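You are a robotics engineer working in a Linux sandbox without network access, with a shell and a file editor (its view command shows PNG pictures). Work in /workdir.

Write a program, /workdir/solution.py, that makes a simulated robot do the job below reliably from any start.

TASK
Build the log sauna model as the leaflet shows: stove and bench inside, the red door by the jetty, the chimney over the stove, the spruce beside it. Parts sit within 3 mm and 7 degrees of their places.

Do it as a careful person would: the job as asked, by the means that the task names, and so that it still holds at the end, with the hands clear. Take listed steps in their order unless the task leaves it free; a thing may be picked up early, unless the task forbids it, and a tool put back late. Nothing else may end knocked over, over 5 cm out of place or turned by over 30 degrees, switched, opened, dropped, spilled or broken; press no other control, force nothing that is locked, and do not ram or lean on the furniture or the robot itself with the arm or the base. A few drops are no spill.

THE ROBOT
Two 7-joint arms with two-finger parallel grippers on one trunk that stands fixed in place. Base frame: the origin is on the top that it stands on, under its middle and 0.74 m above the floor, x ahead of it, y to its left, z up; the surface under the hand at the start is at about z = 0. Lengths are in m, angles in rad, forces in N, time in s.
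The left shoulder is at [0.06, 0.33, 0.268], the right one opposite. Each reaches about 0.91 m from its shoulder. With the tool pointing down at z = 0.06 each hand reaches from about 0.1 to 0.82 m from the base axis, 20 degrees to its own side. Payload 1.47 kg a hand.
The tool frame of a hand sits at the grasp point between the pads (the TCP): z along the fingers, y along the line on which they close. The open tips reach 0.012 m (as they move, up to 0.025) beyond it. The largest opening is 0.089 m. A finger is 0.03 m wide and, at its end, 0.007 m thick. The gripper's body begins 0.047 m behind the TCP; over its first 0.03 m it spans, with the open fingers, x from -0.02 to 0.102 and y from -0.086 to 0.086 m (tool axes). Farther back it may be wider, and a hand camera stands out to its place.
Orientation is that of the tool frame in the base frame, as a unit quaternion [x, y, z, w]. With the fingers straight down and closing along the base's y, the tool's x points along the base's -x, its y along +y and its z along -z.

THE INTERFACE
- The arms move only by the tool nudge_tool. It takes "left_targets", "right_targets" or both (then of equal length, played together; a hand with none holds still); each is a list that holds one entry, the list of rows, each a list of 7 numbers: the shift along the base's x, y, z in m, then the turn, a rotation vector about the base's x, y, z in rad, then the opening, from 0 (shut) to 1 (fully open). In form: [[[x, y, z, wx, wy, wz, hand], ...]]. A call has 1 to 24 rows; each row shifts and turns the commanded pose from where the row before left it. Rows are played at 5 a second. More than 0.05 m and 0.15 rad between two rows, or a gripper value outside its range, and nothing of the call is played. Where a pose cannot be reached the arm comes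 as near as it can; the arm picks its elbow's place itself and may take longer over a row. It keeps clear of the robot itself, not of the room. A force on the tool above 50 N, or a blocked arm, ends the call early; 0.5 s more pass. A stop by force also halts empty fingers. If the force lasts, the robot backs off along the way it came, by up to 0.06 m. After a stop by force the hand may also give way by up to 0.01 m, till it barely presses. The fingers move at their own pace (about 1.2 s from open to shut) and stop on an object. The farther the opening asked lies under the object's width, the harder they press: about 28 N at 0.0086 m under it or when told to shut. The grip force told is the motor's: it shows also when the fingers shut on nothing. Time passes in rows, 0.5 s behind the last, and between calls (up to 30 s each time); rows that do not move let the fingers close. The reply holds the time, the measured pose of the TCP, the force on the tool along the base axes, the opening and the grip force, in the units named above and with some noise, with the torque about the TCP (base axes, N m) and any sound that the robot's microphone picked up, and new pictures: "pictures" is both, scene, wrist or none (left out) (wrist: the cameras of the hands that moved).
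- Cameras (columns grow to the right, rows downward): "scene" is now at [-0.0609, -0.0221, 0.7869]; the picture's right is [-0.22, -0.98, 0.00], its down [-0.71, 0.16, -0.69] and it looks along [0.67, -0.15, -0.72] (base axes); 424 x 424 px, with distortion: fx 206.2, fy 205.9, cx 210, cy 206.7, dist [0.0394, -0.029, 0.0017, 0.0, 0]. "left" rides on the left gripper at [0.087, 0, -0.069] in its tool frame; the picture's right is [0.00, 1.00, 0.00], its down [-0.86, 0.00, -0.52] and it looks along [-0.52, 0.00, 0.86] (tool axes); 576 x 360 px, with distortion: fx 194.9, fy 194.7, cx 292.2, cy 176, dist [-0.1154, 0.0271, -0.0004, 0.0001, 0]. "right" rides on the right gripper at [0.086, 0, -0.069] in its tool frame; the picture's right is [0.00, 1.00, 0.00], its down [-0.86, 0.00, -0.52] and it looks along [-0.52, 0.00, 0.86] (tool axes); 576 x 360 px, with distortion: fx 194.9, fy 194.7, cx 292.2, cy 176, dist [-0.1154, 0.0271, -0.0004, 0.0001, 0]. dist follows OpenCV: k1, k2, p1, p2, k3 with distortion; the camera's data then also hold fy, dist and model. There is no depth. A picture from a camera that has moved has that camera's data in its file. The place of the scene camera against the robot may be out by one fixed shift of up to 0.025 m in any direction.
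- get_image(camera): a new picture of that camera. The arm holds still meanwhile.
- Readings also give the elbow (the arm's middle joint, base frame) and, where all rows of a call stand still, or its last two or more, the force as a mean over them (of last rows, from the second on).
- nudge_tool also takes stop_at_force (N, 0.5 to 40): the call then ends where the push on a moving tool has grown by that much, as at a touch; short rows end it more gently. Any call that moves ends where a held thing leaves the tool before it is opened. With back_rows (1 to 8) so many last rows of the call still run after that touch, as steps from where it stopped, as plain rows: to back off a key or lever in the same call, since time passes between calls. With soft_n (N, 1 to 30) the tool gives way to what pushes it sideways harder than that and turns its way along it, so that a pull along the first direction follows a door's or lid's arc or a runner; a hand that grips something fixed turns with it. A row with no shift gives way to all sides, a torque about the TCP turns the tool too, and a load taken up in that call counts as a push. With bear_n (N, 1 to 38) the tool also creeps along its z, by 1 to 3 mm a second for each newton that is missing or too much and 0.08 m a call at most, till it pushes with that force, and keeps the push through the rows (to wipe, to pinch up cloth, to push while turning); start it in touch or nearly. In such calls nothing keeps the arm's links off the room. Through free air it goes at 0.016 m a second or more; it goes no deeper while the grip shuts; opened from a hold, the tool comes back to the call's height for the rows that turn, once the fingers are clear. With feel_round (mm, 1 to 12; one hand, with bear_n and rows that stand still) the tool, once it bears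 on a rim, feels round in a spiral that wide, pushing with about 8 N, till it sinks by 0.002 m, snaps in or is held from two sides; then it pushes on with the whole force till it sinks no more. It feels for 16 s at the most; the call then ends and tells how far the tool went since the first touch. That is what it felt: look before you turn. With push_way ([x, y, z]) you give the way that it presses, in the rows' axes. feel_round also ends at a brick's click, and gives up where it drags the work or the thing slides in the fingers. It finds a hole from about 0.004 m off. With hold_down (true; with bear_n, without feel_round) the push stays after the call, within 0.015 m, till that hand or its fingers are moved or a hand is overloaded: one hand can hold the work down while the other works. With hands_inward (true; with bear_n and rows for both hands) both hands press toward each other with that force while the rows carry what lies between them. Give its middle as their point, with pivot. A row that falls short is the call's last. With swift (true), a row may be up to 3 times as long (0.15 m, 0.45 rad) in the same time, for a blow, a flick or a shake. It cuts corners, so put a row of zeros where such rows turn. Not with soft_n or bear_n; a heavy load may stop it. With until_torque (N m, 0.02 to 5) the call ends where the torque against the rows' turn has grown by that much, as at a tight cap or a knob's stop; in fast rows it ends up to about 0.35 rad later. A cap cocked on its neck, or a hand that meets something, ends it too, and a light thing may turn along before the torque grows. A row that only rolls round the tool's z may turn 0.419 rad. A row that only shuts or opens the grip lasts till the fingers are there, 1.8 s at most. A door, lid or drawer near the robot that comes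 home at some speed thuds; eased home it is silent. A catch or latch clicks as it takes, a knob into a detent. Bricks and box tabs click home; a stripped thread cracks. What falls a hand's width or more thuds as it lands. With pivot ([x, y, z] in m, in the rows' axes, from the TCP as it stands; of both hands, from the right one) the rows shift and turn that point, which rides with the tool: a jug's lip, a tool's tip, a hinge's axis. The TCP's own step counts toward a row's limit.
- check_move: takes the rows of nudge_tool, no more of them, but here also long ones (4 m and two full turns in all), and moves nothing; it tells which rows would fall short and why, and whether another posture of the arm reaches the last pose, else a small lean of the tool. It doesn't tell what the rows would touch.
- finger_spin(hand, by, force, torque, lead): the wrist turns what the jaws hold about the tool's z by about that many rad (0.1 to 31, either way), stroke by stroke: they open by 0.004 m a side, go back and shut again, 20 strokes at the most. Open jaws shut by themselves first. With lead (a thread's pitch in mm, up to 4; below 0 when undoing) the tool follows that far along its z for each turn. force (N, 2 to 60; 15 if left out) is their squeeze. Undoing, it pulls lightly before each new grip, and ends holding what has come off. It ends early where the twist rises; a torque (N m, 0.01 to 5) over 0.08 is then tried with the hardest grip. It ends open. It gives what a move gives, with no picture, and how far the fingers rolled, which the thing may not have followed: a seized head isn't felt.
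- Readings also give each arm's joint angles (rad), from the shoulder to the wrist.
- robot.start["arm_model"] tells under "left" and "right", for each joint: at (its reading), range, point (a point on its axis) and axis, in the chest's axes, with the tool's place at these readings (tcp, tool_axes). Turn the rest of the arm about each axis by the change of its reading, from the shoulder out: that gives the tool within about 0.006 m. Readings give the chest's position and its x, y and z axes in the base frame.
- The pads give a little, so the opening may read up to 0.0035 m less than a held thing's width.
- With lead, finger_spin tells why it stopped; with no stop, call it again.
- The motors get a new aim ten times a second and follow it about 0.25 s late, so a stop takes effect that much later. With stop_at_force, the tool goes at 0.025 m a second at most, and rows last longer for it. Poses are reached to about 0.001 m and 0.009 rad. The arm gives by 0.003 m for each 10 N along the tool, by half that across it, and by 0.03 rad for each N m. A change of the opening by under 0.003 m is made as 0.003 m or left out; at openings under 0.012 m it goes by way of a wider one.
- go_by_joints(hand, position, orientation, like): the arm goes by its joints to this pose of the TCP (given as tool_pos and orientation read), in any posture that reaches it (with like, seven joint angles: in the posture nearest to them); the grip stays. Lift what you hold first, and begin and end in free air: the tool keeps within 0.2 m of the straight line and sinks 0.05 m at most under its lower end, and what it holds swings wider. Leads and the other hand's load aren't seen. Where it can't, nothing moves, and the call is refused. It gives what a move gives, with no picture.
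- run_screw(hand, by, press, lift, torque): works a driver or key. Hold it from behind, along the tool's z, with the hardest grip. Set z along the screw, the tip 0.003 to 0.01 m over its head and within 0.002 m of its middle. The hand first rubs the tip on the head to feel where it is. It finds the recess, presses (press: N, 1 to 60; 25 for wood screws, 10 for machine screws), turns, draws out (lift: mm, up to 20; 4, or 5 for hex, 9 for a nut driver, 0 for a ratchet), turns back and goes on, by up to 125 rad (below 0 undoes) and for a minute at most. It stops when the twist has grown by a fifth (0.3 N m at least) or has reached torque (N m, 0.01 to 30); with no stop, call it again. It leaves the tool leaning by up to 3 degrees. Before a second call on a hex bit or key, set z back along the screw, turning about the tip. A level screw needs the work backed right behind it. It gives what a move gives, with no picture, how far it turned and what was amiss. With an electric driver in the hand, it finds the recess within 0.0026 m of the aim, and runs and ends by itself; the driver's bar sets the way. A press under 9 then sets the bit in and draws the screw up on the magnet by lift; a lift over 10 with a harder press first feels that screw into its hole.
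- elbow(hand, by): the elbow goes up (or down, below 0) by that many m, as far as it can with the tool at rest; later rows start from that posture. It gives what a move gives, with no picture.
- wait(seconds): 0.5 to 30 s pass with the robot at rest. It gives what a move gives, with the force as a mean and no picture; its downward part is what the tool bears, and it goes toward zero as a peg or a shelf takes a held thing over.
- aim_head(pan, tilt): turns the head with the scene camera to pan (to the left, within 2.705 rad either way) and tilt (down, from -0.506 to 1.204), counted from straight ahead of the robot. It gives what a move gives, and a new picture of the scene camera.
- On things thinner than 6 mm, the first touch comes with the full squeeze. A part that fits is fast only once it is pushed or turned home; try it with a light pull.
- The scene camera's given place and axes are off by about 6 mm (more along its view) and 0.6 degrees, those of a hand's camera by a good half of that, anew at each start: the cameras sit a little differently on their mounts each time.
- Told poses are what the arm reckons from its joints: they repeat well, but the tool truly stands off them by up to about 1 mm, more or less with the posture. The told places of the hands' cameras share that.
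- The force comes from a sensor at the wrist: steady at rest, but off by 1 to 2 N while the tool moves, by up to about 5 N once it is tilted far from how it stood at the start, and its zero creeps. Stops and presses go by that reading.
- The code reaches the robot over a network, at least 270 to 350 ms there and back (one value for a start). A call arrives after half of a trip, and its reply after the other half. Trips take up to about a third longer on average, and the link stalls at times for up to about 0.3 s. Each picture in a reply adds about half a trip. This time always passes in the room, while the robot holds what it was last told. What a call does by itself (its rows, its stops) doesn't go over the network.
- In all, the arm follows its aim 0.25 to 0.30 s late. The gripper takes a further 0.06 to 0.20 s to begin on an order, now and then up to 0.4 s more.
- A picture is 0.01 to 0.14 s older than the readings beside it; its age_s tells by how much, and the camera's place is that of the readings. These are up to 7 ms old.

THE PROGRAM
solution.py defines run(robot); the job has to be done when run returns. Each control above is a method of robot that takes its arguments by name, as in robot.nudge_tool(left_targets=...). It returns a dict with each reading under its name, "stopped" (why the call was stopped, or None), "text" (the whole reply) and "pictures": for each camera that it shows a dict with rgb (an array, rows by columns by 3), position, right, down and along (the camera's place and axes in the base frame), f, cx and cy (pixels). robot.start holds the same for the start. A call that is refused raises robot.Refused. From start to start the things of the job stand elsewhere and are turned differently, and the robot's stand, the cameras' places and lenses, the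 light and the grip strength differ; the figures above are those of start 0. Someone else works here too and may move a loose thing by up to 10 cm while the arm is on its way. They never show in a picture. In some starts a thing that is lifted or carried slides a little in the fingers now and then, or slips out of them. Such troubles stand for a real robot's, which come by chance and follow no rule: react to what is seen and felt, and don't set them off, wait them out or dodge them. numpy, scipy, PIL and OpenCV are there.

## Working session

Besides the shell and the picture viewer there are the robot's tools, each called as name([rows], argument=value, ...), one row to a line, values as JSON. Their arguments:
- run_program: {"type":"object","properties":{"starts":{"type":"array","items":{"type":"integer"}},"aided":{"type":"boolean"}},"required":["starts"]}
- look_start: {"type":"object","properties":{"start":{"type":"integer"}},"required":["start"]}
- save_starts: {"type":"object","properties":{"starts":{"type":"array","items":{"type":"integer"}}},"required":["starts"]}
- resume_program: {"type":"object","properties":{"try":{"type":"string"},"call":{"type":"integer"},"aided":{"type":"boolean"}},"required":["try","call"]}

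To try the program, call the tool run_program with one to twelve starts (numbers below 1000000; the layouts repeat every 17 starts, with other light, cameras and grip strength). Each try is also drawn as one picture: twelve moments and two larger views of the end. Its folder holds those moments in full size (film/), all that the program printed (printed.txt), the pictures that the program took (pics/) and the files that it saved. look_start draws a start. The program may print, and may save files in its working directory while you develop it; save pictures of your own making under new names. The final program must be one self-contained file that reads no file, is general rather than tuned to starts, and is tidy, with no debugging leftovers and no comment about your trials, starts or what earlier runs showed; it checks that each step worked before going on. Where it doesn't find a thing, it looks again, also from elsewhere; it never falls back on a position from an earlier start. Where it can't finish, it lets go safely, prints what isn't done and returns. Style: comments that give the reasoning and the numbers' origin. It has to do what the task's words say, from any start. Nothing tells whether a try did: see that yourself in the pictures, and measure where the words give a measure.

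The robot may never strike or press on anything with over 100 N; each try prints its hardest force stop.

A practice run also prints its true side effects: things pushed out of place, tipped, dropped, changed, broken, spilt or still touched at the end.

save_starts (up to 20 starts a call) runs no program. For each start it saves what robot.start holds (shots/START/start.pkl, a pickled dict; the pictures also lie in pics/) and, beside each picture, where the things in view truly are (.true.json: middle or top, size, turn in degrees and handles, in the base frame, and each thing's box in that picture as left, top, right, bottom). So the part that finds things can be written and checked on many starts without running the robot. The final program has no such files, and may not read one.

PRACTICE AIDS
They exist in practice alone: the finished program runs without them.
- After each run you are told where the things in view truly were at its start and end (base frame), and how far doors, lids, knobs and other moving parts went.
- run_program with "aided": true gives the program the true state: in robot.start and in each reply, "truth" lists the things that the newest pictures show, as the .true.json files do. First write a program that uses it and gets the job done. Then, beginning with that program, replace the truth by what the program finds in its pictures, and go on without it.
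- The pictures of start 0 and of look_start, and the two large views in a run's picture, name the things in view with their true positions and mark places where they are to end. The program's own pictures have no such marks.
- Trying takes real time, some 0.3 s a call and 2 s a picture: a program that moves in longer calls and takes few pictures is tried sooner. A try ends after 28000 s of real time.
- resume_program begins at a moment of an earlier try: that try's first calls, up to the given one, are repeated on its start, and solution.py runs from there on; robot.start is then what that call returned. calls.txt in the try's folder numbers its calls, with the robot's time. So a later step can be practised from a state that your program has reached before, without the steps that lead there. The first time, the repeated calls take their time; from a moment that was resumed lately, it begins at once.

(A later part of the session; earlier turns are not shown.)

look_start(start=5)

```text
clock: 0.0
left_tool_pos: [0.4479, 0.2632, 0.3045]
left_orientation: [-0.002, 1.0, 0.001, 0.001]
left_force: [0.0, 0.0, 0.0]
left_wrist_torque: [0.0, 0.0, 0.0]
left_opening: 0.0889
left_finger_force: 0.1
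left_joint angles: [1.234, -0.494, -0.86, 2.103, -0.375, 1.388, -2.63]
left_elbow: [0.0618, 0.446, 0.5419]
right_tool_pos: [0.4434, -0.1318, 0.2707]
right_orientation: [0.0, 1.0, 0.0, 0.0]
right_force: [0.0, 0.0, 0.0]
right_wrist_torque: [0.0, 0.0, 0.0]
right_opening: 0.0889
right_finger_force: 0.1
right_joint angles: [0.935, -0.166, -0.428, 2.08, -0.073, 1.213, -2.604]
right_elbow: [0.0772, -0.344, 0.5652]
chest position: [0.0, 0.0001, 0.2678]
chest axes: [[1.0, 0.0, 0.0], [0.0, 1.0, 0.0], [0.0, 0.0, 1.0]]
head pan, tilt: [-0.361, 0.901]
pictures: runs/002_start5/pics/000_scene.png, runs/002_start5/pics/000_right.png, runs/002_start5/pics/000_left.png
```

```bash
cd /workdir; python3 -c "
import cv2,numpy as np
for k,r in enumerate([range(1,7),range(7,13),range(13,17)]):
  rows=[]
  for i in r:
    a=[cv2.imread(f'shots/{i}/pics/000_{c}.png')[:260] for c in ['right','left']]
    im=cv2.resize(np.hstack(a),None,fx=1.3,fy=1.3,interpolation=cv2.INTER_CUBIC)
    cv2.putText(im,str(i),(10,30),0,1,(0,0,255),2)
    rows.append(im)
  cv2.imwrite(f'v/w{k}.png',np.vstack(rows))
"
```

```text
(no output)
```

View /workdir/v/w0.png

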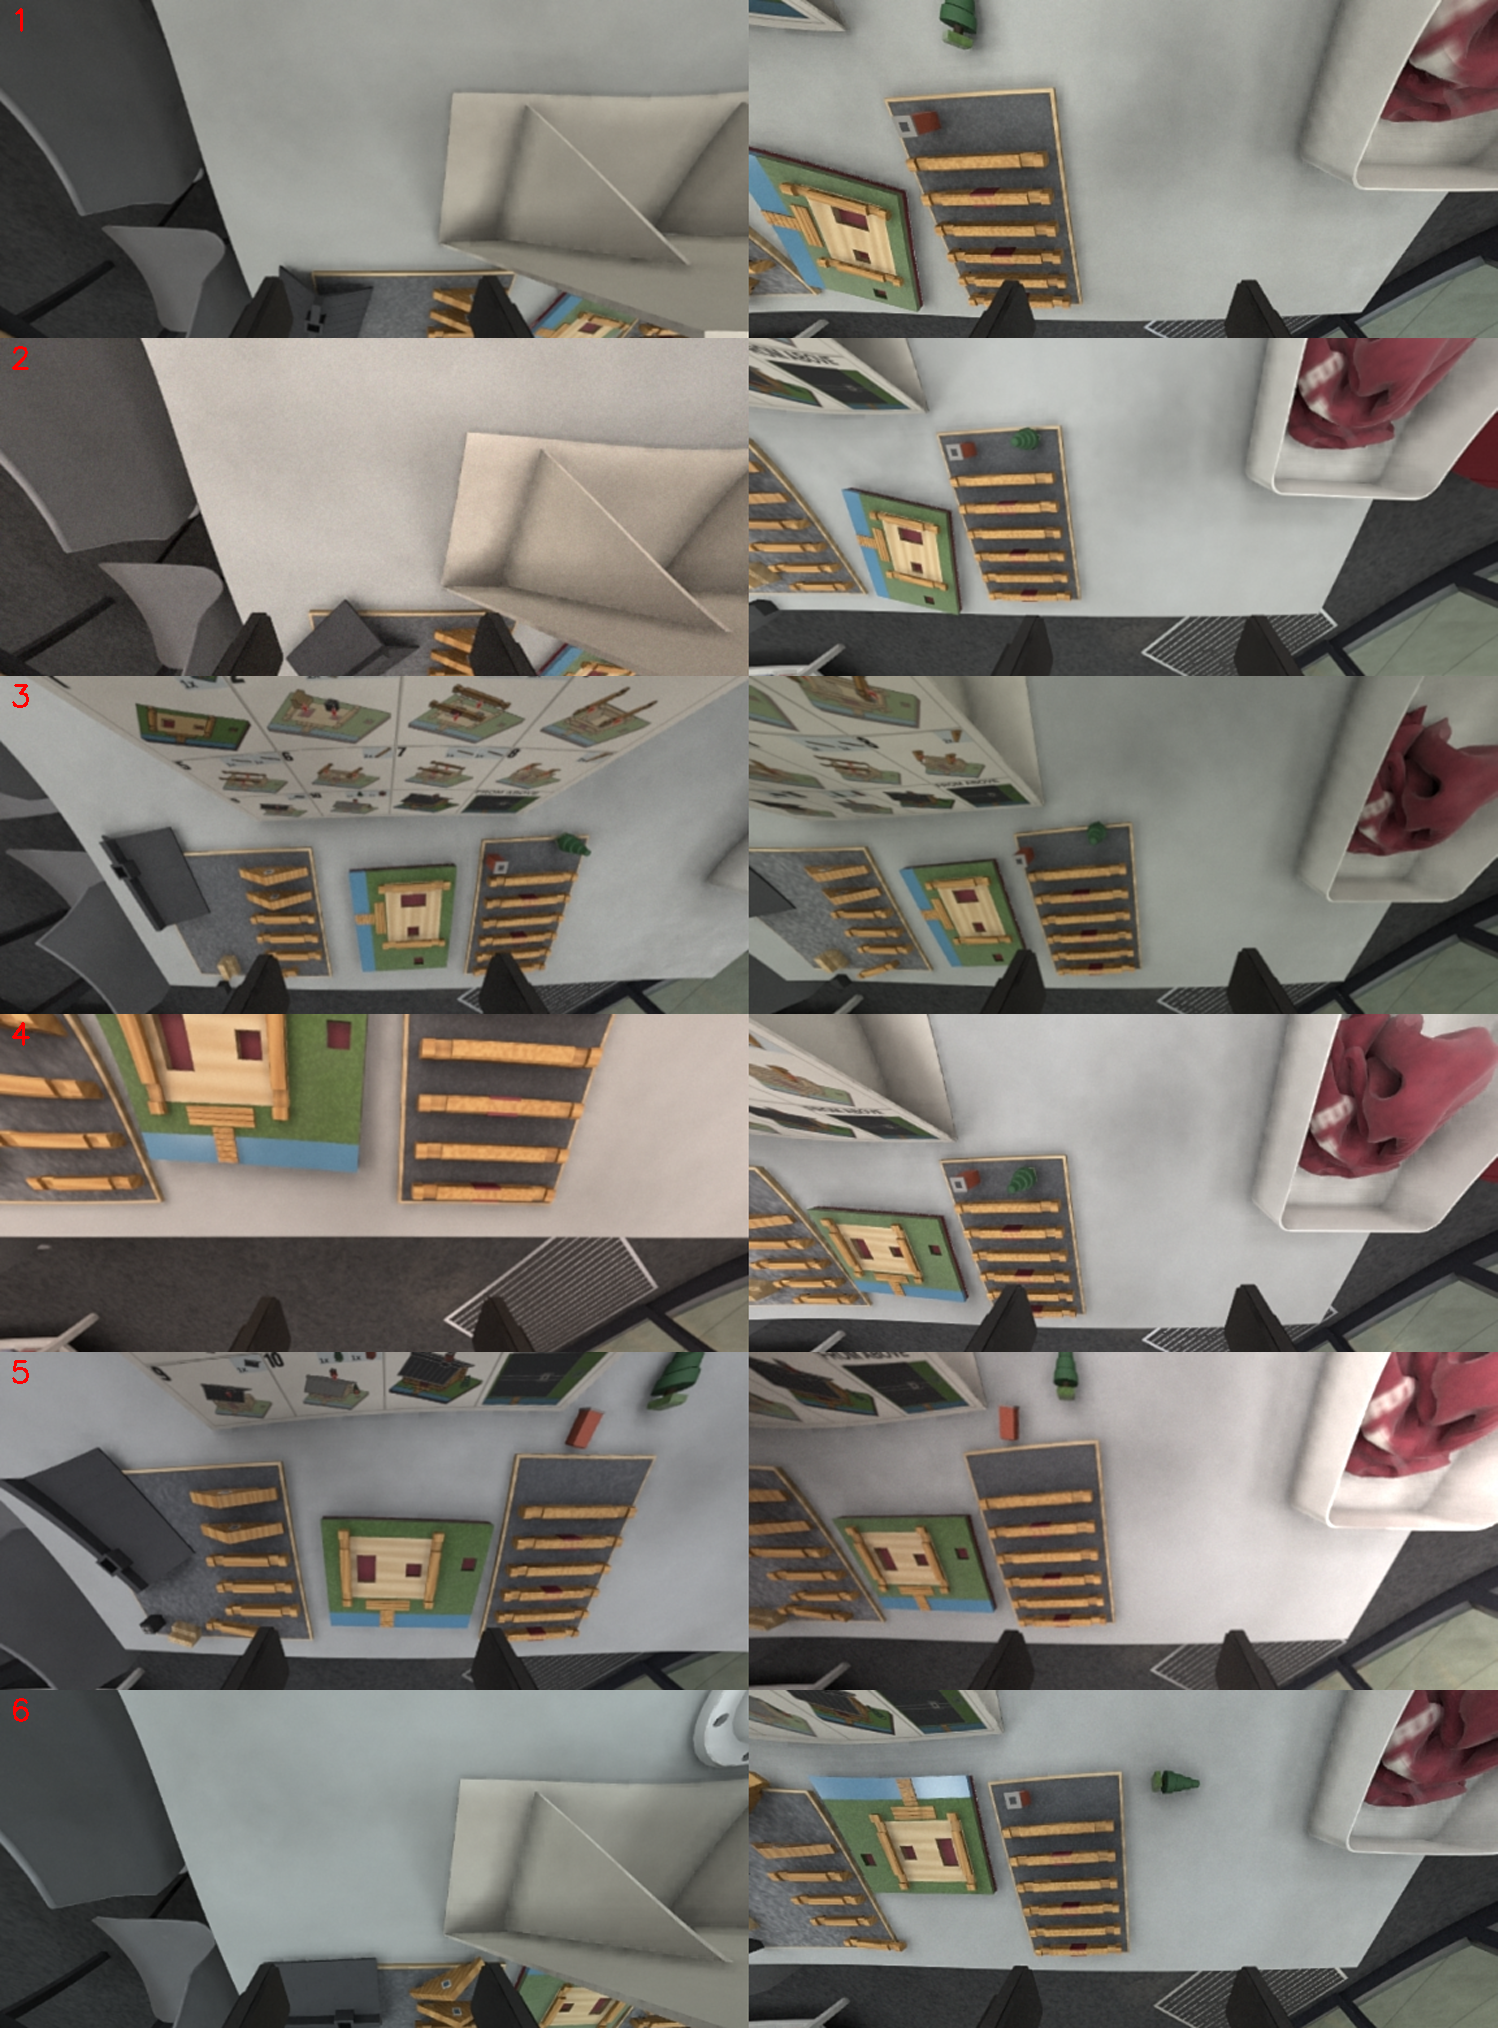

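View /workdir/v/w1.png

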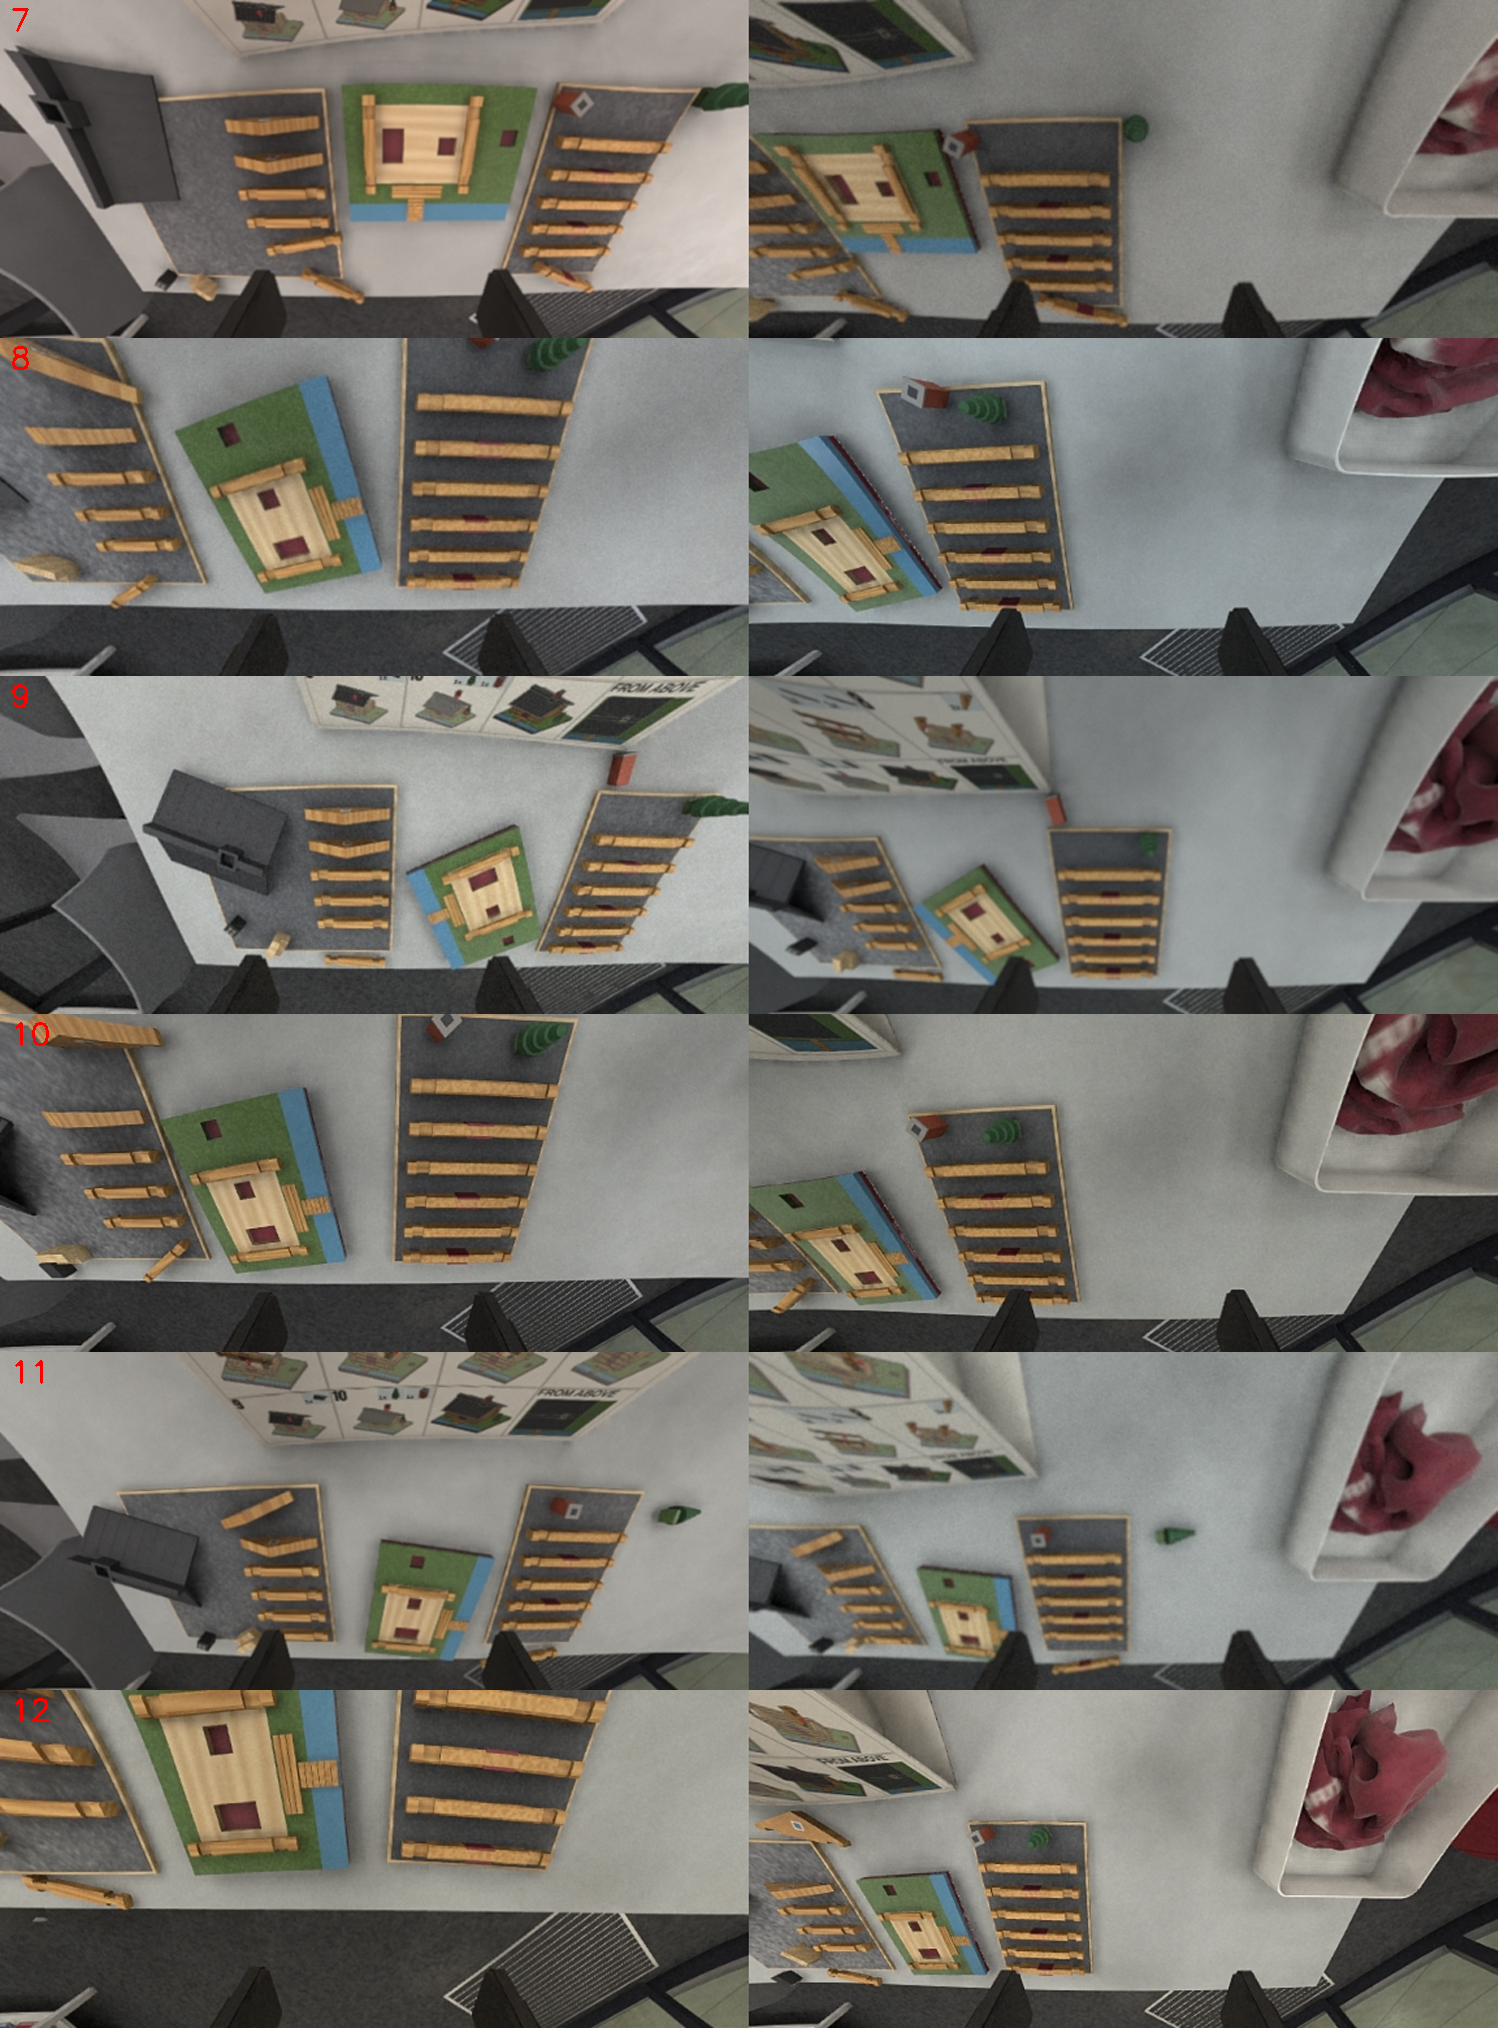

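View /workdir/v/w2.png

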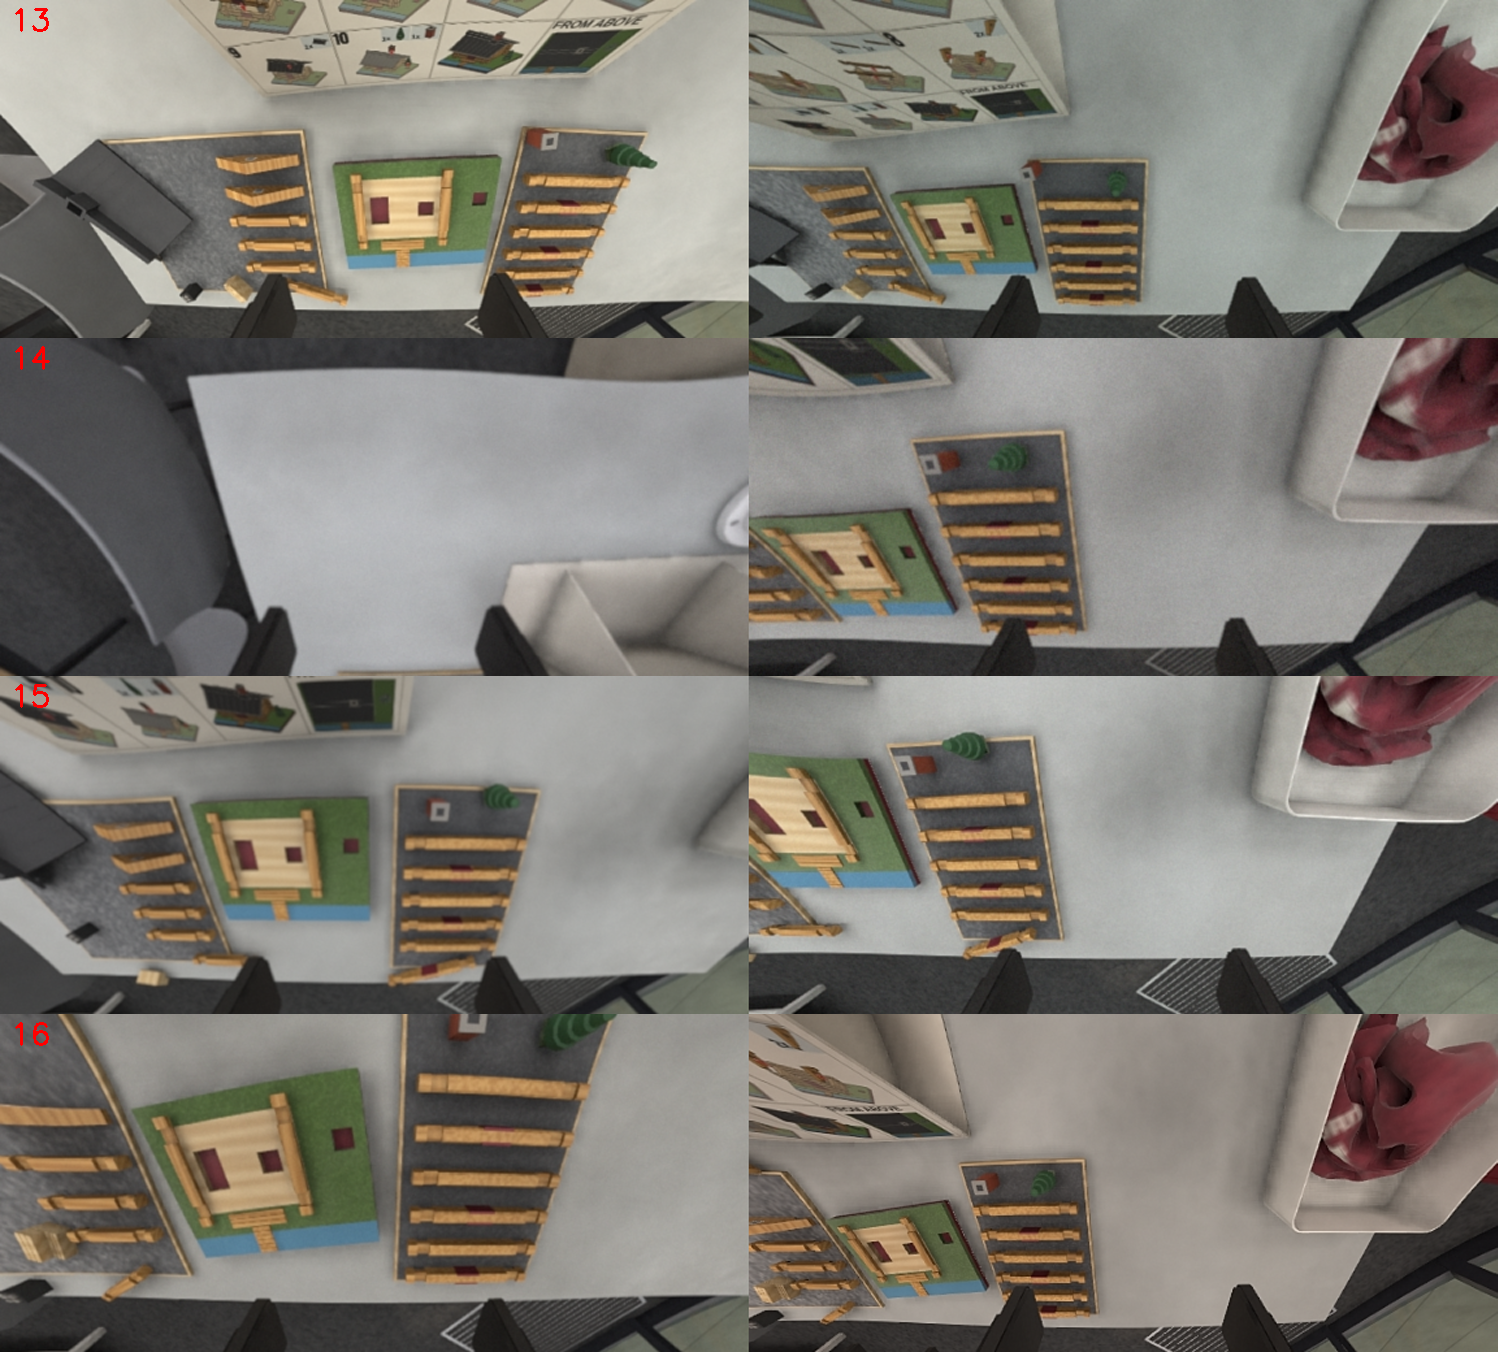

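```bash
cd /workdir; mkdir -p dev; cat > dev/basic.py <<'E'
import numpy as np, pickle, time, os, sys
from scipy.spatial.transform import Rotation as Rot
def Rz(a): return Rot.from_rotvec([0,0,a]).as_matrix()
def Ry(a): return Rot.from_rotvec([0,a,0]).as_matrix()
def Rx(a): return Rot.from_rotvec([a,0,0]).as_matrix()
DOWN=np.diag([-1.,1,-1])
class Arm:
    def __init__(s,robot,hand):
        s.robot=robot; s.hand=hand; s.r=robot.start; s.grip=1.0
    @property
    def p(s): return np.array(s.r[s.hand+'_tool_pos'])
    @property
    def R(s): return Rot.from_quat(s.r[s.hand+'_orientation']).as_matrix()
    def rows(s,p,R,step=0.04,astep=0.14):
        d=np.array(p)-s.p; w=Rot.from_matrix(R@s.R.T).as_rotvec()
        n=int(max(1,np.ceil(np.linalg.norm(d)/step),np.ceil(np.linalg.norm(w)/astep)))
        return [[*(d/n),*(w/n),s.grip]]*n
    def go(s,p,R=None,step=0.04,**kw):
        if R is None: R=s.R
        rows=[[float(x) for x in r] for r in s.rows(p,R,step)]
        for i in range(0,len(rows),24):
            s.r=s.robot.nudge_tool(**{s.hand+'_targets':[rows[i:i+24]]},**kw)
            if s.r['stopped']: print('STOP',s.r['stopped']); break
        print(s.hand,'go',np.round(p,4),'err',np.round(s.p-p,4),np.round(Rot.from_matrix(R@s.R.T).as_rotvec(),3),s.r[s.hand+'_joint angles'],s.r['clock'])
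        return s.r
    def pic(s):
        return s.robot.get_image(camera=s.hand)
E
cat dev/basic.py > solution.py; cat >> solution.py <<'E'
def run(robot):
    print(os.getcwd(),os.listdir('.'),sys.path,os.cpu_count())
    print([a for a in dir(robot) if not a.startswith('_')])
    R=Arm(robot,'right')
    R.go([0.5,-0.2,0.3],DOWN)
    print(R.r['text']); print(R.r.keys())
    print(robot.check_move(right_targets=[[[0.3,-0.5,-0.2,0,0,0,1]]]))
    print(robot.check_move(right_targets=[[[0,0,0,0,0,3,1]]]))
    print(robot.check_move(right_targets=[[[0,0,0,0,0,-3,1]]]))
    R.go([0.5,-0.2,0.3],Rz(1.5)@DOWN)
    R.go([0.45,-0.2,0.3],Rz(3.1)@DOWN)
    r=R.pic(); print(r['text'])
    for y in (-0.1,-0.2,-0.3):
        R.go([0.40,y,0.24],Ry(0.5)@Rz(3.1)@DOWN); R.pic()
    for y in (-0.3,-0.2,-0.1):
        R.go([0.40,y,0.13],Ry(0.5)@Rz(3.1)@DOWN); R.pic()
    R.go([0.5,-0.2,0.3],Rz(3.1)@DOWN)
E
```

```text
(no output)
```

run_program(starts=[0], aided=true)

```text
start 0: the program ran to its end; ended at 18 s after 20 calls; force stops 0; side effects: none; picture: runs/003_start0/film.png
truly, at the start (base frame, m): sauna plinth middle [0.486, -0.16, 0.015], turned 87.0 degrees; model stove middle [0.671, -0.539, 0.027], turned -178.0 degrees; model sauna bench middle [0.621, -0.489, 0.025], turned 103.0 degrees; door log middle [0.67, 0.085, 0.019], turned 90.0 degrees; long log middle [0.626, 0.085, 0.019], turned 90.0 degrees; short log middle [0.648, -0.331, 0.019], turned -83.0 degrees; short log middle [0.601, -0.376, 0.019], turned 91.0 degrees; door log middle [0.582, 0.085, 0.019], turned 90.0 degrees; long log middle [0.538, 0.085, 0.019], turned 90.0 degrees; short log middle [0.555, -0.377, 0.019], turned 91.0 degrees; short log middle [0.509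, -0.378, 0.019], turned 91.0 degrees; door log middle [0.494, 0.085, 0.019], turned 90.0 degrees; long log middle [0.45, 0.085, 0.019], turned 90.0 degrees; model gable middle [0.463, -0.379, 0.03], turned 91.0 degrees; model gable middle [0.417, -0.38, 0.03], turned 91.0 degrees; model roof middle [0.39, -0.57, 0.035], turned 88.0 degrees
truly, at the end (base frame, m): sauna plinth middle [0.486, -0.16, 0.015], turned 87.0 degrees; model stove middle [0.671, -0.54, 0.027], turned -178.0 degrees; model sauna bench middle [0.621, -0.489, 0.025], turned 103.0 degrees; door log middle [0.67, 0.085, 0.019], turned 90.0 degrees; long log middle [0.626, 0.085, 0.019], turned 90.0 degrees; short log middle [0.648, -0.331, 0.019], turned -83.0 degrees; short log middle [0.601, -0.376, 0.019], turned 91.0 degrees; door log middle [0.582, 0.085, 0.019], turned 90.0 degrees; long log middle [0.538, 0.085, 0.019], turned 90.0 degrees; short log middle [0.555, -0.377, 0.019], turned 91.0 degrees; short log middle [0.509, -0.378, 0.019], turned 91.0 degrees; door log middle [0.494, 0.085, 0.019], turned 90.0 degrees; long log middle [0.45, 0.085, 0.019], turned 90.0 degrees; model gable middle [0.463, -0.379, 0.03], turned 91.0 degrees; model gable middle [0.417, -0.38, 0.03], turned 91.0 degrees; model roof middle [0.39, -0.57, 0.035], turned 88.0 degrees
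9]}, {'name': 'long log', 'centre': [0.538, 0.085, 0.019], 'size': [0.16, 0.014, 0.02], 'yaw': 90.0, 'tilt': 0, 'foot_top_z': [0.009, 0.029]}, {'name': 'short log', 'centre': [0.555, -0.377, 0.019], 'size': [0.12, 0.014, 0.02], 'yaw': 91.0, 'tilt': 0, 'foot_top_z': [0.009, 0.029]}, {'name': 'short log', 'centre': [0.509, -0.378, 0.019], 'size': [0.12, 0.014, 0.02], 'yaw': 91.0, 'tilt': 0, 'foot_top_z': [0.009, 0.029]}, {'name': 'door log', 'centre': [0.494, 0.085, 0.019], 'size': [0.16, 0.016, 0.02], 'yaw': 90.0, 'tilt': 0, 'foot_top_z': [0.009, 0.029]}, {'name': 'long log', 'centre': [0.45, 0.085, 0.019], 'size': [0.16, 0.014, 0.02], 'yaw': 90.0, 'tilt': 0, 'foot_top_z': [0.009, 0.029]}, {'name': 'model gable', 'centre': [0.463, -0.379, 0.03], 'size': [0.12, 0.014, 0.043], 'yaw': 91.0, 'tilt': 0, 'foot_top_z': [0.009, 0.052]}, {'name': 'model gable', 'centre': [0.417, -0.38, 0.03], 'size': [0.12, 0.014, 0.043], 'yaw': 91.0, 'tilt': 0, 'foot_top_z': [0.009, 0.052]}, {'name': 'model roof', 'centre': [0.39, -0.57, 0.035], 'size': [0.17, 0.148, 0.06], 'yaw': 88.0, 'tilt': 4, 'foot_top_z': [0.0, 0.069]}], 'pictures': {}}
STOP stopped in row 10 (right hand): the arm was blocked (upper arm on something outside); the commanded pose is now the measured one
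right go [ 0.5 -0.2  0.3] err [-0.0017  0.0028  0.0038] [-0.018  0.005  0.406] [2.342, -1.377, -0.965, 1.799, -1.201, 2.075, -3.072] 5.2
right go [ 0.45 -0.2   0.3 ] err [0.0453 0.0021 0.0035] [-0.017 -0.009  1.918] [2.684, -1.724, -0.611, 1.784, -1.538, 2.522, -3.06] 6.5
taken
right go [ 0.4  -0.1   0.24] err [ 0.0942 -0.0976  0.0626] [0.462 0.331 1.876] [2.683, -1.726, -0.614, 1.791, -1.536, 2.522, -3.056] 8.1
right go [ 0.4  -0.2   0.24] err [0.0942 0.0024 0.0626] [0.462 0.331 1.876] [2.683, -1.726, -0.614, 1.789, -1.536, 2.522, -3.056] 9.8
right go [ 0.4  -0.3   0.24] err [0.0942 0.1024 0.0627] [0.462 0.331 1.876] [2.683, -1.726, -0.614, 1.789, -1.536, 2.522, -3.056] 11.4
right go [ 0.4  -0.3   0.13] err [0.0942 0.1024 0.1726] [0.462 0.331 1.876] [2.683, -1.726, -0.614, 1.789, -1.536, 2.522, -3.056] 13.2
right go [ 0.4  -0.2   0.13] err [0.0942 0.0024 0.1726] [0.462 0.331 1.876] [2.683, -1.726, -0.614, 1.789, -1.536, 2.522, -3.056] 14.9
right go [ 0.4  -0.1   0.13] err [ 0.0942 -0.0976  0.1726] [0.462 0.331 1.876] [2.683, -1.726, -0.614, 1.789, -1.536, 2.522, -3.056] 16.5
right go [ 0.5 -0.2  0.3] err [-0.0058  0.0024  0.0026] [-0.017 -0.004  1.918] [2.683, -1.726, -0.614, 1.789, -1.536, 2.522, -3.056] 18.1
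```

```bash
cd /workdir; ls runs/003_start0 runs/003_start0/*/; cut -c1-900 runs/003_start0/printed.txt | head -40; cat runs/003_start0/calls.txt | cut -c1-200
```

```text
runs/003_start0:
calls.txt
film
film.png
pics
printed.txt
solution.py

runs/003_start0/film/:
00_0s.png
01_0s.png
02_5s.png
03_5s.png
04_5s.png
05_11s.png
06_11s.png
07_16s.png
08_16s.png
09_16s.png
10_18s.png
11_18s.png

runs/003_start0/pics/:
000_left.json
000_left.png
000_right.json
000_right.png
000_scene.json
000_scene.png
008_right.json
008_right.png
010_right.json
010_right.png
012_right.json
012_right.png
015_right.json
015_right.png
017_right.json
017_right.png
019_right.json
019_right.png
022_right.json
022_right.png
['Refused', 'start']
right go [ 0.5 -0.2  0.3] err [ 0.0006 -0.0002  0.0007] [ 0.002 -0.002  0.   ] [1.623, -0.223, -1.223, 1.899, -0.216, 1.328, -2.681] 1.3
clock: 1.3
left_tool_pos: [0.4218, 0.1918, 0.3023]
left_orientation: [0.0, 1.0, 0.0, 0.001]
left_force: [-0.1, 0.2, 0.1]
left_wrist_torque: [-0.03, -0.02, 0.0]
left_opening: 0.0887
left_finger_force: 0.0
left_joint angles: [0.677, -0.325, -0.269, 2.145, -0.089, 1.311, -2.695]
left_elbow: [0.033, 0.369, 0.562]
right_tool_pos: [0.5006, -0.2002, 0.3007]
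right_orientation: [0.0, 1.0, -0.001, -0.001]
right_force: [0.4, 0.1, -0.1]
right_wrist_torque: [-0.02, 0.04, 0.0]
right_opening: 0.0887
right_finger_force: 0.0
right_joint angles: [1.623, -0.223, -1.223, 1.899, -0.216, 1.328, -2.681]
right_elbow: [0.1121, -0.3748, 0.5579]
right joints allow a turn about the tool's z of: [5.76, -1.047]
chest position: [-0.0, -0.0, 0.2683]
chest axes: [[1.0, 0.0, 0.0], [0.0, 1.0, 0.0], [0.0, 0.0, 1.0]]
head pan, tilt: [-0.22, 0.808]
dict_keys(['stopped', 'text', 'clock', 'left_tool_pos', 'left_orientation', 'left_force', 'left_wrist_torque', 'left_opening', 'left_finger_force', 'left_joint angles', 'left_elbow', 'right_tool_pos', 'right_orientation', 'right_force', 'right_wrist_torque', 'right_opening', 'right_finger_force', 'right_joint angles', 'right_elbow', "right joints allow a turn about the tool's z of", 'chest position', 'chest axes', 'head pan, tilt', 'truth', 'pictures'])
{'stopped': None, 'text': 'right hand would fall short: row 1 (row 1: joint 7 at its end (1 is at the shoulder); short by 0.187 m and 0.0 rad; no clear posture reaches the last pose from here)', 'right hand would fall short': 'row 1 (row 1: joint 7 at its end (1 is at the shoulder); short by 0.187 m and 0.0 rad; no clear posture reaches the last pose from here)', 'truth': [{'name': 'sauna plinth', 'centre': [0.486, -0.16, 0.015], 'size': [0.23, 0.18, 0.031], 'yaw': 87.0, 'tilt': 0, 'foot_top_z': [0.0, 0.031]}, {'name': 'model stove', 'centre': [0.671, -0.539, 0.027], 'size': [0.022, 0.022, 0.035], 'yaw': -178.0, 'tilt': 0, 'foot_top_z': [0.009, 0.044]}, {'name': 'model sauna bench', 'centre': [0.621, -0.489, 0.025], 'size': [0.026, 0.044, 0.032], 'yaw': 103.0, 'tilt': 0, 'foot_top_z': [0.009, 0.041]}, {'name': 'door log', 'centre': [0.67, 0.085, 0.019], 'size':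 [0.16, 0.016, 0.02], 'yaw'
{'stopped': None, 'text': 'right hand would fall short: row 1 (row 1: joint 7 at its end (1 is at the shoulder); short by 0.0 m and 1.85 rad; another posture of the arm reaches the last pose)', 'right hand would fall short': 'row 1 (row 1: joint 7 at its end (1 is at the shoulder); short by 0.0 m and 1.85 rad; another posture of the arm reaches the last pose)', 'truth': [{'name': 'sauna plinth', 'centre': [0.486, -0.16, 0.015], 'size': [0.23, 0.18, 0.031], 'yaw': 87.0, 'tilt': 0, 'foot_top_z': [0.0, 0.031]}, {'name': 'model stove', 'centre': [0.671, -0.539, 0.027], 'size': [0.022, 0.022, 0.035], 'yaw': -178.0, 'tilt': 0, 'foot_top_z': [0.009, 0.044]}, {'name': 'model sauna bench', 'centre': [0.621, -0.489, 0.025], 'size': [0.026, 0.044, 0.032], 'yaw': 103.0, 'tilt': 0, 'foot_top_z': [0.009, 0.041]}, {'name': 'door log', 'centre': [0.67, 0.085, 0.019], 'size': [0.16, 0.016, 0.02], 'yaw': 
{'stopped': None, 'text': 'every row is in reach', 'every row is in reach': '', 'truth': [{'name': 'sauna plinth', 'centre': [0.486, -0.16, 0.015], 'size': [0.23, 0.18, 0.031], 'yaw': 87.0, 'tilt': 0, 'foot_top_z': [0.0, 0.031]}, {'name': 'model stove', 'centre': [0.671, -0.539, 0.027], 'size': [0.022, 0.022, 0.035], 'yaw': -178.0, 'tilt': 0, 'foot_top_z': [0.009, 0.044]}, {'name': 'model sauna bench', 'centre': [0.621, -0.489, 0.025], 'size': [0.026, 0.044, 0.032], 'yaw': 103.0, 'tilt': 0, 'foot_top_z': [0.009, 0.041]}, {'name': 'door log', 'centre': [0.67, 0.085, 0.019], 'size': [0.16, 0.016, 0.02], 'yaw': 90.0, 'tilt': 0, 'foot_top_z': [0.009, 0.029]}, {'name': 'long log', 'centre': [0.626, 0.085, 0.019], 'size': [0.16, 0.014, 0.02], 'yaw': 90.0, 'tilt': 0, 'foot_top_z': [0.009, 0.029]}, {'name': 'short log', 'centre': [0.648, -0.331, 0.019], 'size': [0.12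, 0.014, 0.02], 'yaw': -83.0,
STOP stopped in row 10 (right hand): the arm was blocked (upper arm on something outside); the commanded pose is now the measured one
right go [ 0.5 -0.2  0.3] err [-0.0017  0.0028  0.0038] [-0.018  0.005  0.406] [2.342, -1.377, -0.965, 1.799, -1.201, 2.075, -3.072] 5.2
right go [ 0.45 -0.2   0.3 ] err [0.0453 0.0021 0.0035] [-0.017 -0.009  1.918] [2.684, -1.724, -0.611, 1.784, -1.538, 2.522, -3.06] 6.5
taken
right go [ 0.4  -0.1   0.24] err [ 0.0942 -0.0976  0.0626] [0.462 0.331 1.876] [2.683, -1.726, -0.614, 1.791, -1.536, 2.522, -3.056] 8.1
right go [ 0.4  -0.2   0.24] err [0.0942 0.0024 0.0626] [0.462 0.331 1.876] [2.683, -1.726, -0.614, 1.789, -1.536, 2.522, -3.056] 9.8
right go [ 0.4  -0.3   0.24] err [0.0942 0.1024 0.0627] [0.462 0.331 1.876] [2.683, -1.726, -0.614, 1.789, -1.536, 2.522, -3.056] 11.4
right go [ 0.4  -0.3   0.13] err [0.0942 0.1024 0.1726] [0.462 0.331 1.876] [2.683, -1.726, -0.614, 1.789, -1.536, 2.522, -3.056] 13.2
right go [ 0.4  -0.2   0.13] err [0.0942 0.0024 0.1726] [0.462 0.331 1.876] [2.683, -1.726, -0.614, 1.789, -1.536, 2.522, -3.056] 14.9
right go [ 0.4  -0.1   0.13] err [ 0.0942 -0.0976  0.1726] [0.462 0.331 1.876] [2.683, -1.726, -0.614, 1.789, -1.536, 2.522, -3.056] 16.5
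right go [ 0.5 -0.2  0.3] err [-0.0058  0.0024  0.0026] [-0.017 -0.004  1.918] [2.683, -1.726, -0.614, 1.789, -1.536, 2.522, -3.056] 18.1
1 1.3 s nudge_tool
2 1.7 s check_move
3 2.1 s check_move
4 2.5 s check_move
5 5.2 s nudge_tool
6 6.5 s nudge_tool
7 6.8 s get_image
8 8.1 s nudge_tool
9 8.5 s get_image
10 9.8 s nudge_tool
11 10.1 s get_image
12 11.4 s nudge_tool
13 11.9 s get_image
14 13.2 s nudge_tool
15 13.6 s get_image
16 14.9 s nudge_tool
17 15.2 s get_image
18 16.5 s nudge_tool
19 16.9 s get_image
20 18.1 s nudge_tool
```

View /workdir/runs/003_start0/film.png

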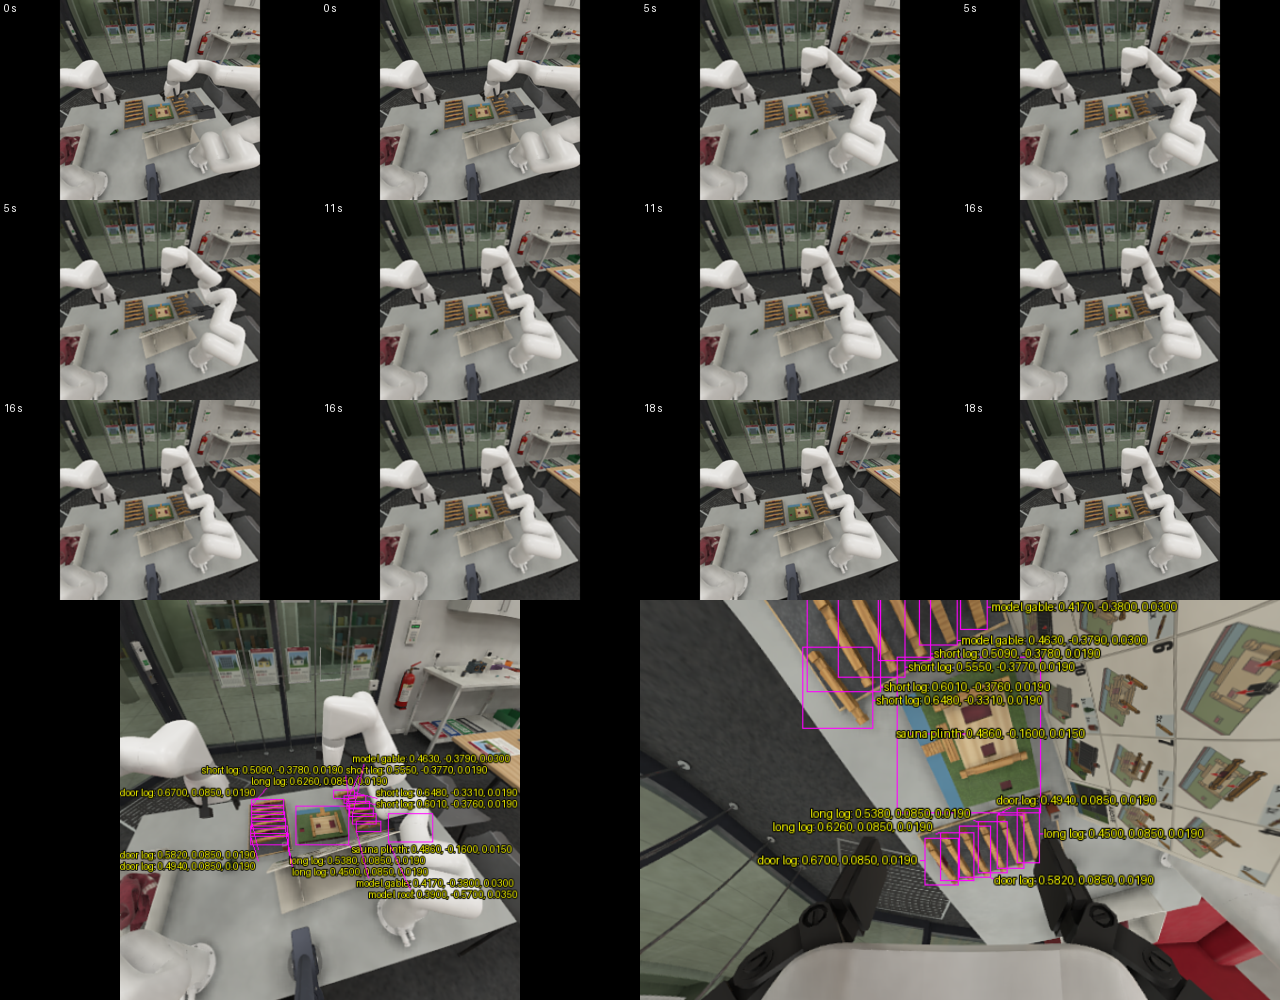

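```bash
cd /workdir; cat dev/basic.py > solution.py; cat >> solution.py <<'E'
def run(robot):
    R=Arm(robot,'right')
    R.go([0.5,-0.2,0.3],DOWN)
    R.go([0.5,-0.2,0.3],Rz(-1.5)@DOWN)
    R.go([0.45,-0.2,0.3],Rz(-3.0)@DOWN)
    r=R.pic()
    for y in (-0.1,-0.2,-0.3):
        R.go([0.36,y,0.24],Ry(0.4)@Rz(-3.0)@DOWN); R.pic()
    for y in (-0.3,-0.2,-0.1):
        R.go([0.38,y,0.12],Ry(0.4)@Rz(-3.0)@DOWN); R.pic()
    R.go([0.5,-0.2,0.3],Rz(-3.0)@DOWN)
E
```

```text
(no output)
```

run_program(starts=[0])

```text
start 0: the program ran to its end; ended at 25 s after 17 calls; force stops 0; side effects: none; picture: runs/004_start0/film.png
truly, at the start (base frame, m): sauna plinth middle [0.486, -0.16, 0.015], turned 87.0 degrees; model stove middle [0.671, -0.539, 0.027], turned -178.0 degrees; model sauna bench middle [0.621, -0.489, 0.025], turned 103.0 degrees; door log middle [0.67, 0.085, 0.019], turned 90.0 degrees; long log middle [0.626, 0.085, 0.019], turned 90.0 degrees; short log middle [0.648, -0.331, 0.019], turned -83.0 degrees; short log middle [0.601, -0.376, 0.019], turned 91.0 degrees; door log middle [0.582, 0.085, 0.019], turned 90.0 degrees; long log middle [0.538, 0.085, 0.019], turned 90.0 degrees; short log middle [0.555, -0.377, 0.019], turned 91.0 degrees; short log middle [0.509, -0.378, 0.019], turned 91.0 degrees; door log middle [0.494, 0.085, 0.019], turned 90.0 degrees; long log middle [0.45, 0.085, 0.019], turned 90.0 degrees; model gable middle [0.463, -0.379, 0.03], turned 91.0 degrees; model gable middle [0.417, -0.38, 0.03], turned 91.0 degrees; model roof middle [0.39, -0.57, 0.035], turned 88.0 degrees
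truly, at the end (base frame, m): sauna plinth middle [0.486, -0.16, 0.015], turned 87.0 degrees; model stove middle [0.671, -0.539, 0.027], turned -178.0 degrees; model sauna bench middle [0.621, -0.489, 0.025], turned 103.0 degrees; door log middle [0.67, 0.085, 0.019], turned 90.0 degrees; long log middle [0.626, 0.085, 0.019], turned 90.0 degrees; short log middle [0.648, -0.331, 0.019], turned -83.0 degrees; short log middle [0.601, -0.376, 0.019], turned 91.0 degrees; door log middle [0.582, 0.085, 0.019], turned 90.0 degrees; long log middle [0.538, 0.085, 0.019], turned 90.0 degrees; short log middle [0.555, -0.377, 0.019], turned 91.0 degrees; short log middle [0.509, -0.378, 0.019], turned 91.0 degrees; door log middle [0.494, 0.085, 0.019], turned 90.0 degrees; long log middle [0.45, 0.085, 0.019], turned 90.0 degrees; model gable middle [0.463, -0.379, 0.03], turned 91.0 degrees; model gable middle [0.417, -0.38, 0.03], turned 91.0 degrees; model roof middle [0.39, -0.57, 0.035], turned 88.0 degrees
right go [ 0.5 -0.2  0.3] err [ 0.0001  0.0003 -0.0001] [ 0.    -0.002 -0.002] [1.62, -0.229, -1.218, 1.904, -0.222, 1.325, -2.677] 1.4
right go [ 0.5 -0.2  0.3] err [-0.0001 -0.0007  0.    ] [0.003 0.    0.006] [1.346, -0.134, -1.0, 1.911, -0.119, 1.307, -1.253] 4.6
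right go [ 0.45 -0.2   0.3 ] err [0.     0.0013 0.    ] [ 0.004  0.004 -0.001] [1.134, -0.312, -0.703, 2.072, -0.211, 1.316, 0.365] 7.7
right go [ 0.36 -0.1   0.24] err [ 0.001   0.0001 -0.0002] [-0.003 -0.002 -0.005] [1.22, -0.038, -0.684, 2.021, 0.18, 1.499, 0.351] 10.0
right go [ 0.36 -0.2   0.24] err [-0.0003 -0.0011  0.0002] [-0.008 -0.004 -0.002] [1.152, -0.248, -0.773, 2.168, -0.003, 1.522, 0.283] 11.9
right go [ 0.36 -0.3   0.24] err [-0.0008  0.     -0.0007] [ 0.002 -0.004  0.006] [1.038, -0.377, -0.853, 2.222, -0.171, 1.573, 0.175] 14.0
right go [ 0.38 -0.3   0.12] err [ 0.0006 -0.0002  0.0006] [0.006 0.001 0.001] [1.068, -0.023, -0.99, 2.358, 0.007, 1.196, -0.061] 16.2
right go [ 0.38 -0.2   0.12] err [ 0.0003 -0.0002  0.0005] [-0.005  0.004 -0.002] [1.148, 0.061, -0.845, 2.297, 0.173, 1.19, 0.056] 19.1
right go [ 0.38 -0.1   0.12] err [-0.0001  0.001  -0.0005] [ 0.003  0.005 -0.002] [1.288, 0.234, -0.803, 2.14, 0.363, 1.229, 0.138] 21.1
right go [ 0.5 -0.2  0.3] err [-0.0001  0.0001 -0.0006] [-0.002 -0.002  0.004] [1.192, -0.106, -0.864, 1.911, -0.082, 1.304, 0.215] 24.6
```

```bash
cd /workdir; ls runs/004_start0/pics; python3 -c "
import cv2,numpy as np,glob
fs=sorted(glob.glob('runs/004_start0/pics/*_right.png'))[1:]
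ims=[cv2.resize(cv2.imread(f)[::-1,::-1],None,fx=1.6,fy=1.6,interpolation=cv2.INTER_CUBIC) for f in fs]
ims.append(ims[0]*0)
cv2.imwrite('v/a.png',np.vstack([np.hstack(ims[i*2:i*2+2]) for i in range(4)]))
"
```

```text
000_left.json
000_left.png
000_right.json
000_right.png
000_scene.json
000_scene.png
005_right.json
005_right.png
007_right.json
007_right.png
009_right.json
009_right.png
012_right.json
012_right.png
014_right.json
014_right.png
017_right.json
017_right.png
019_right.json
019_right.png
```

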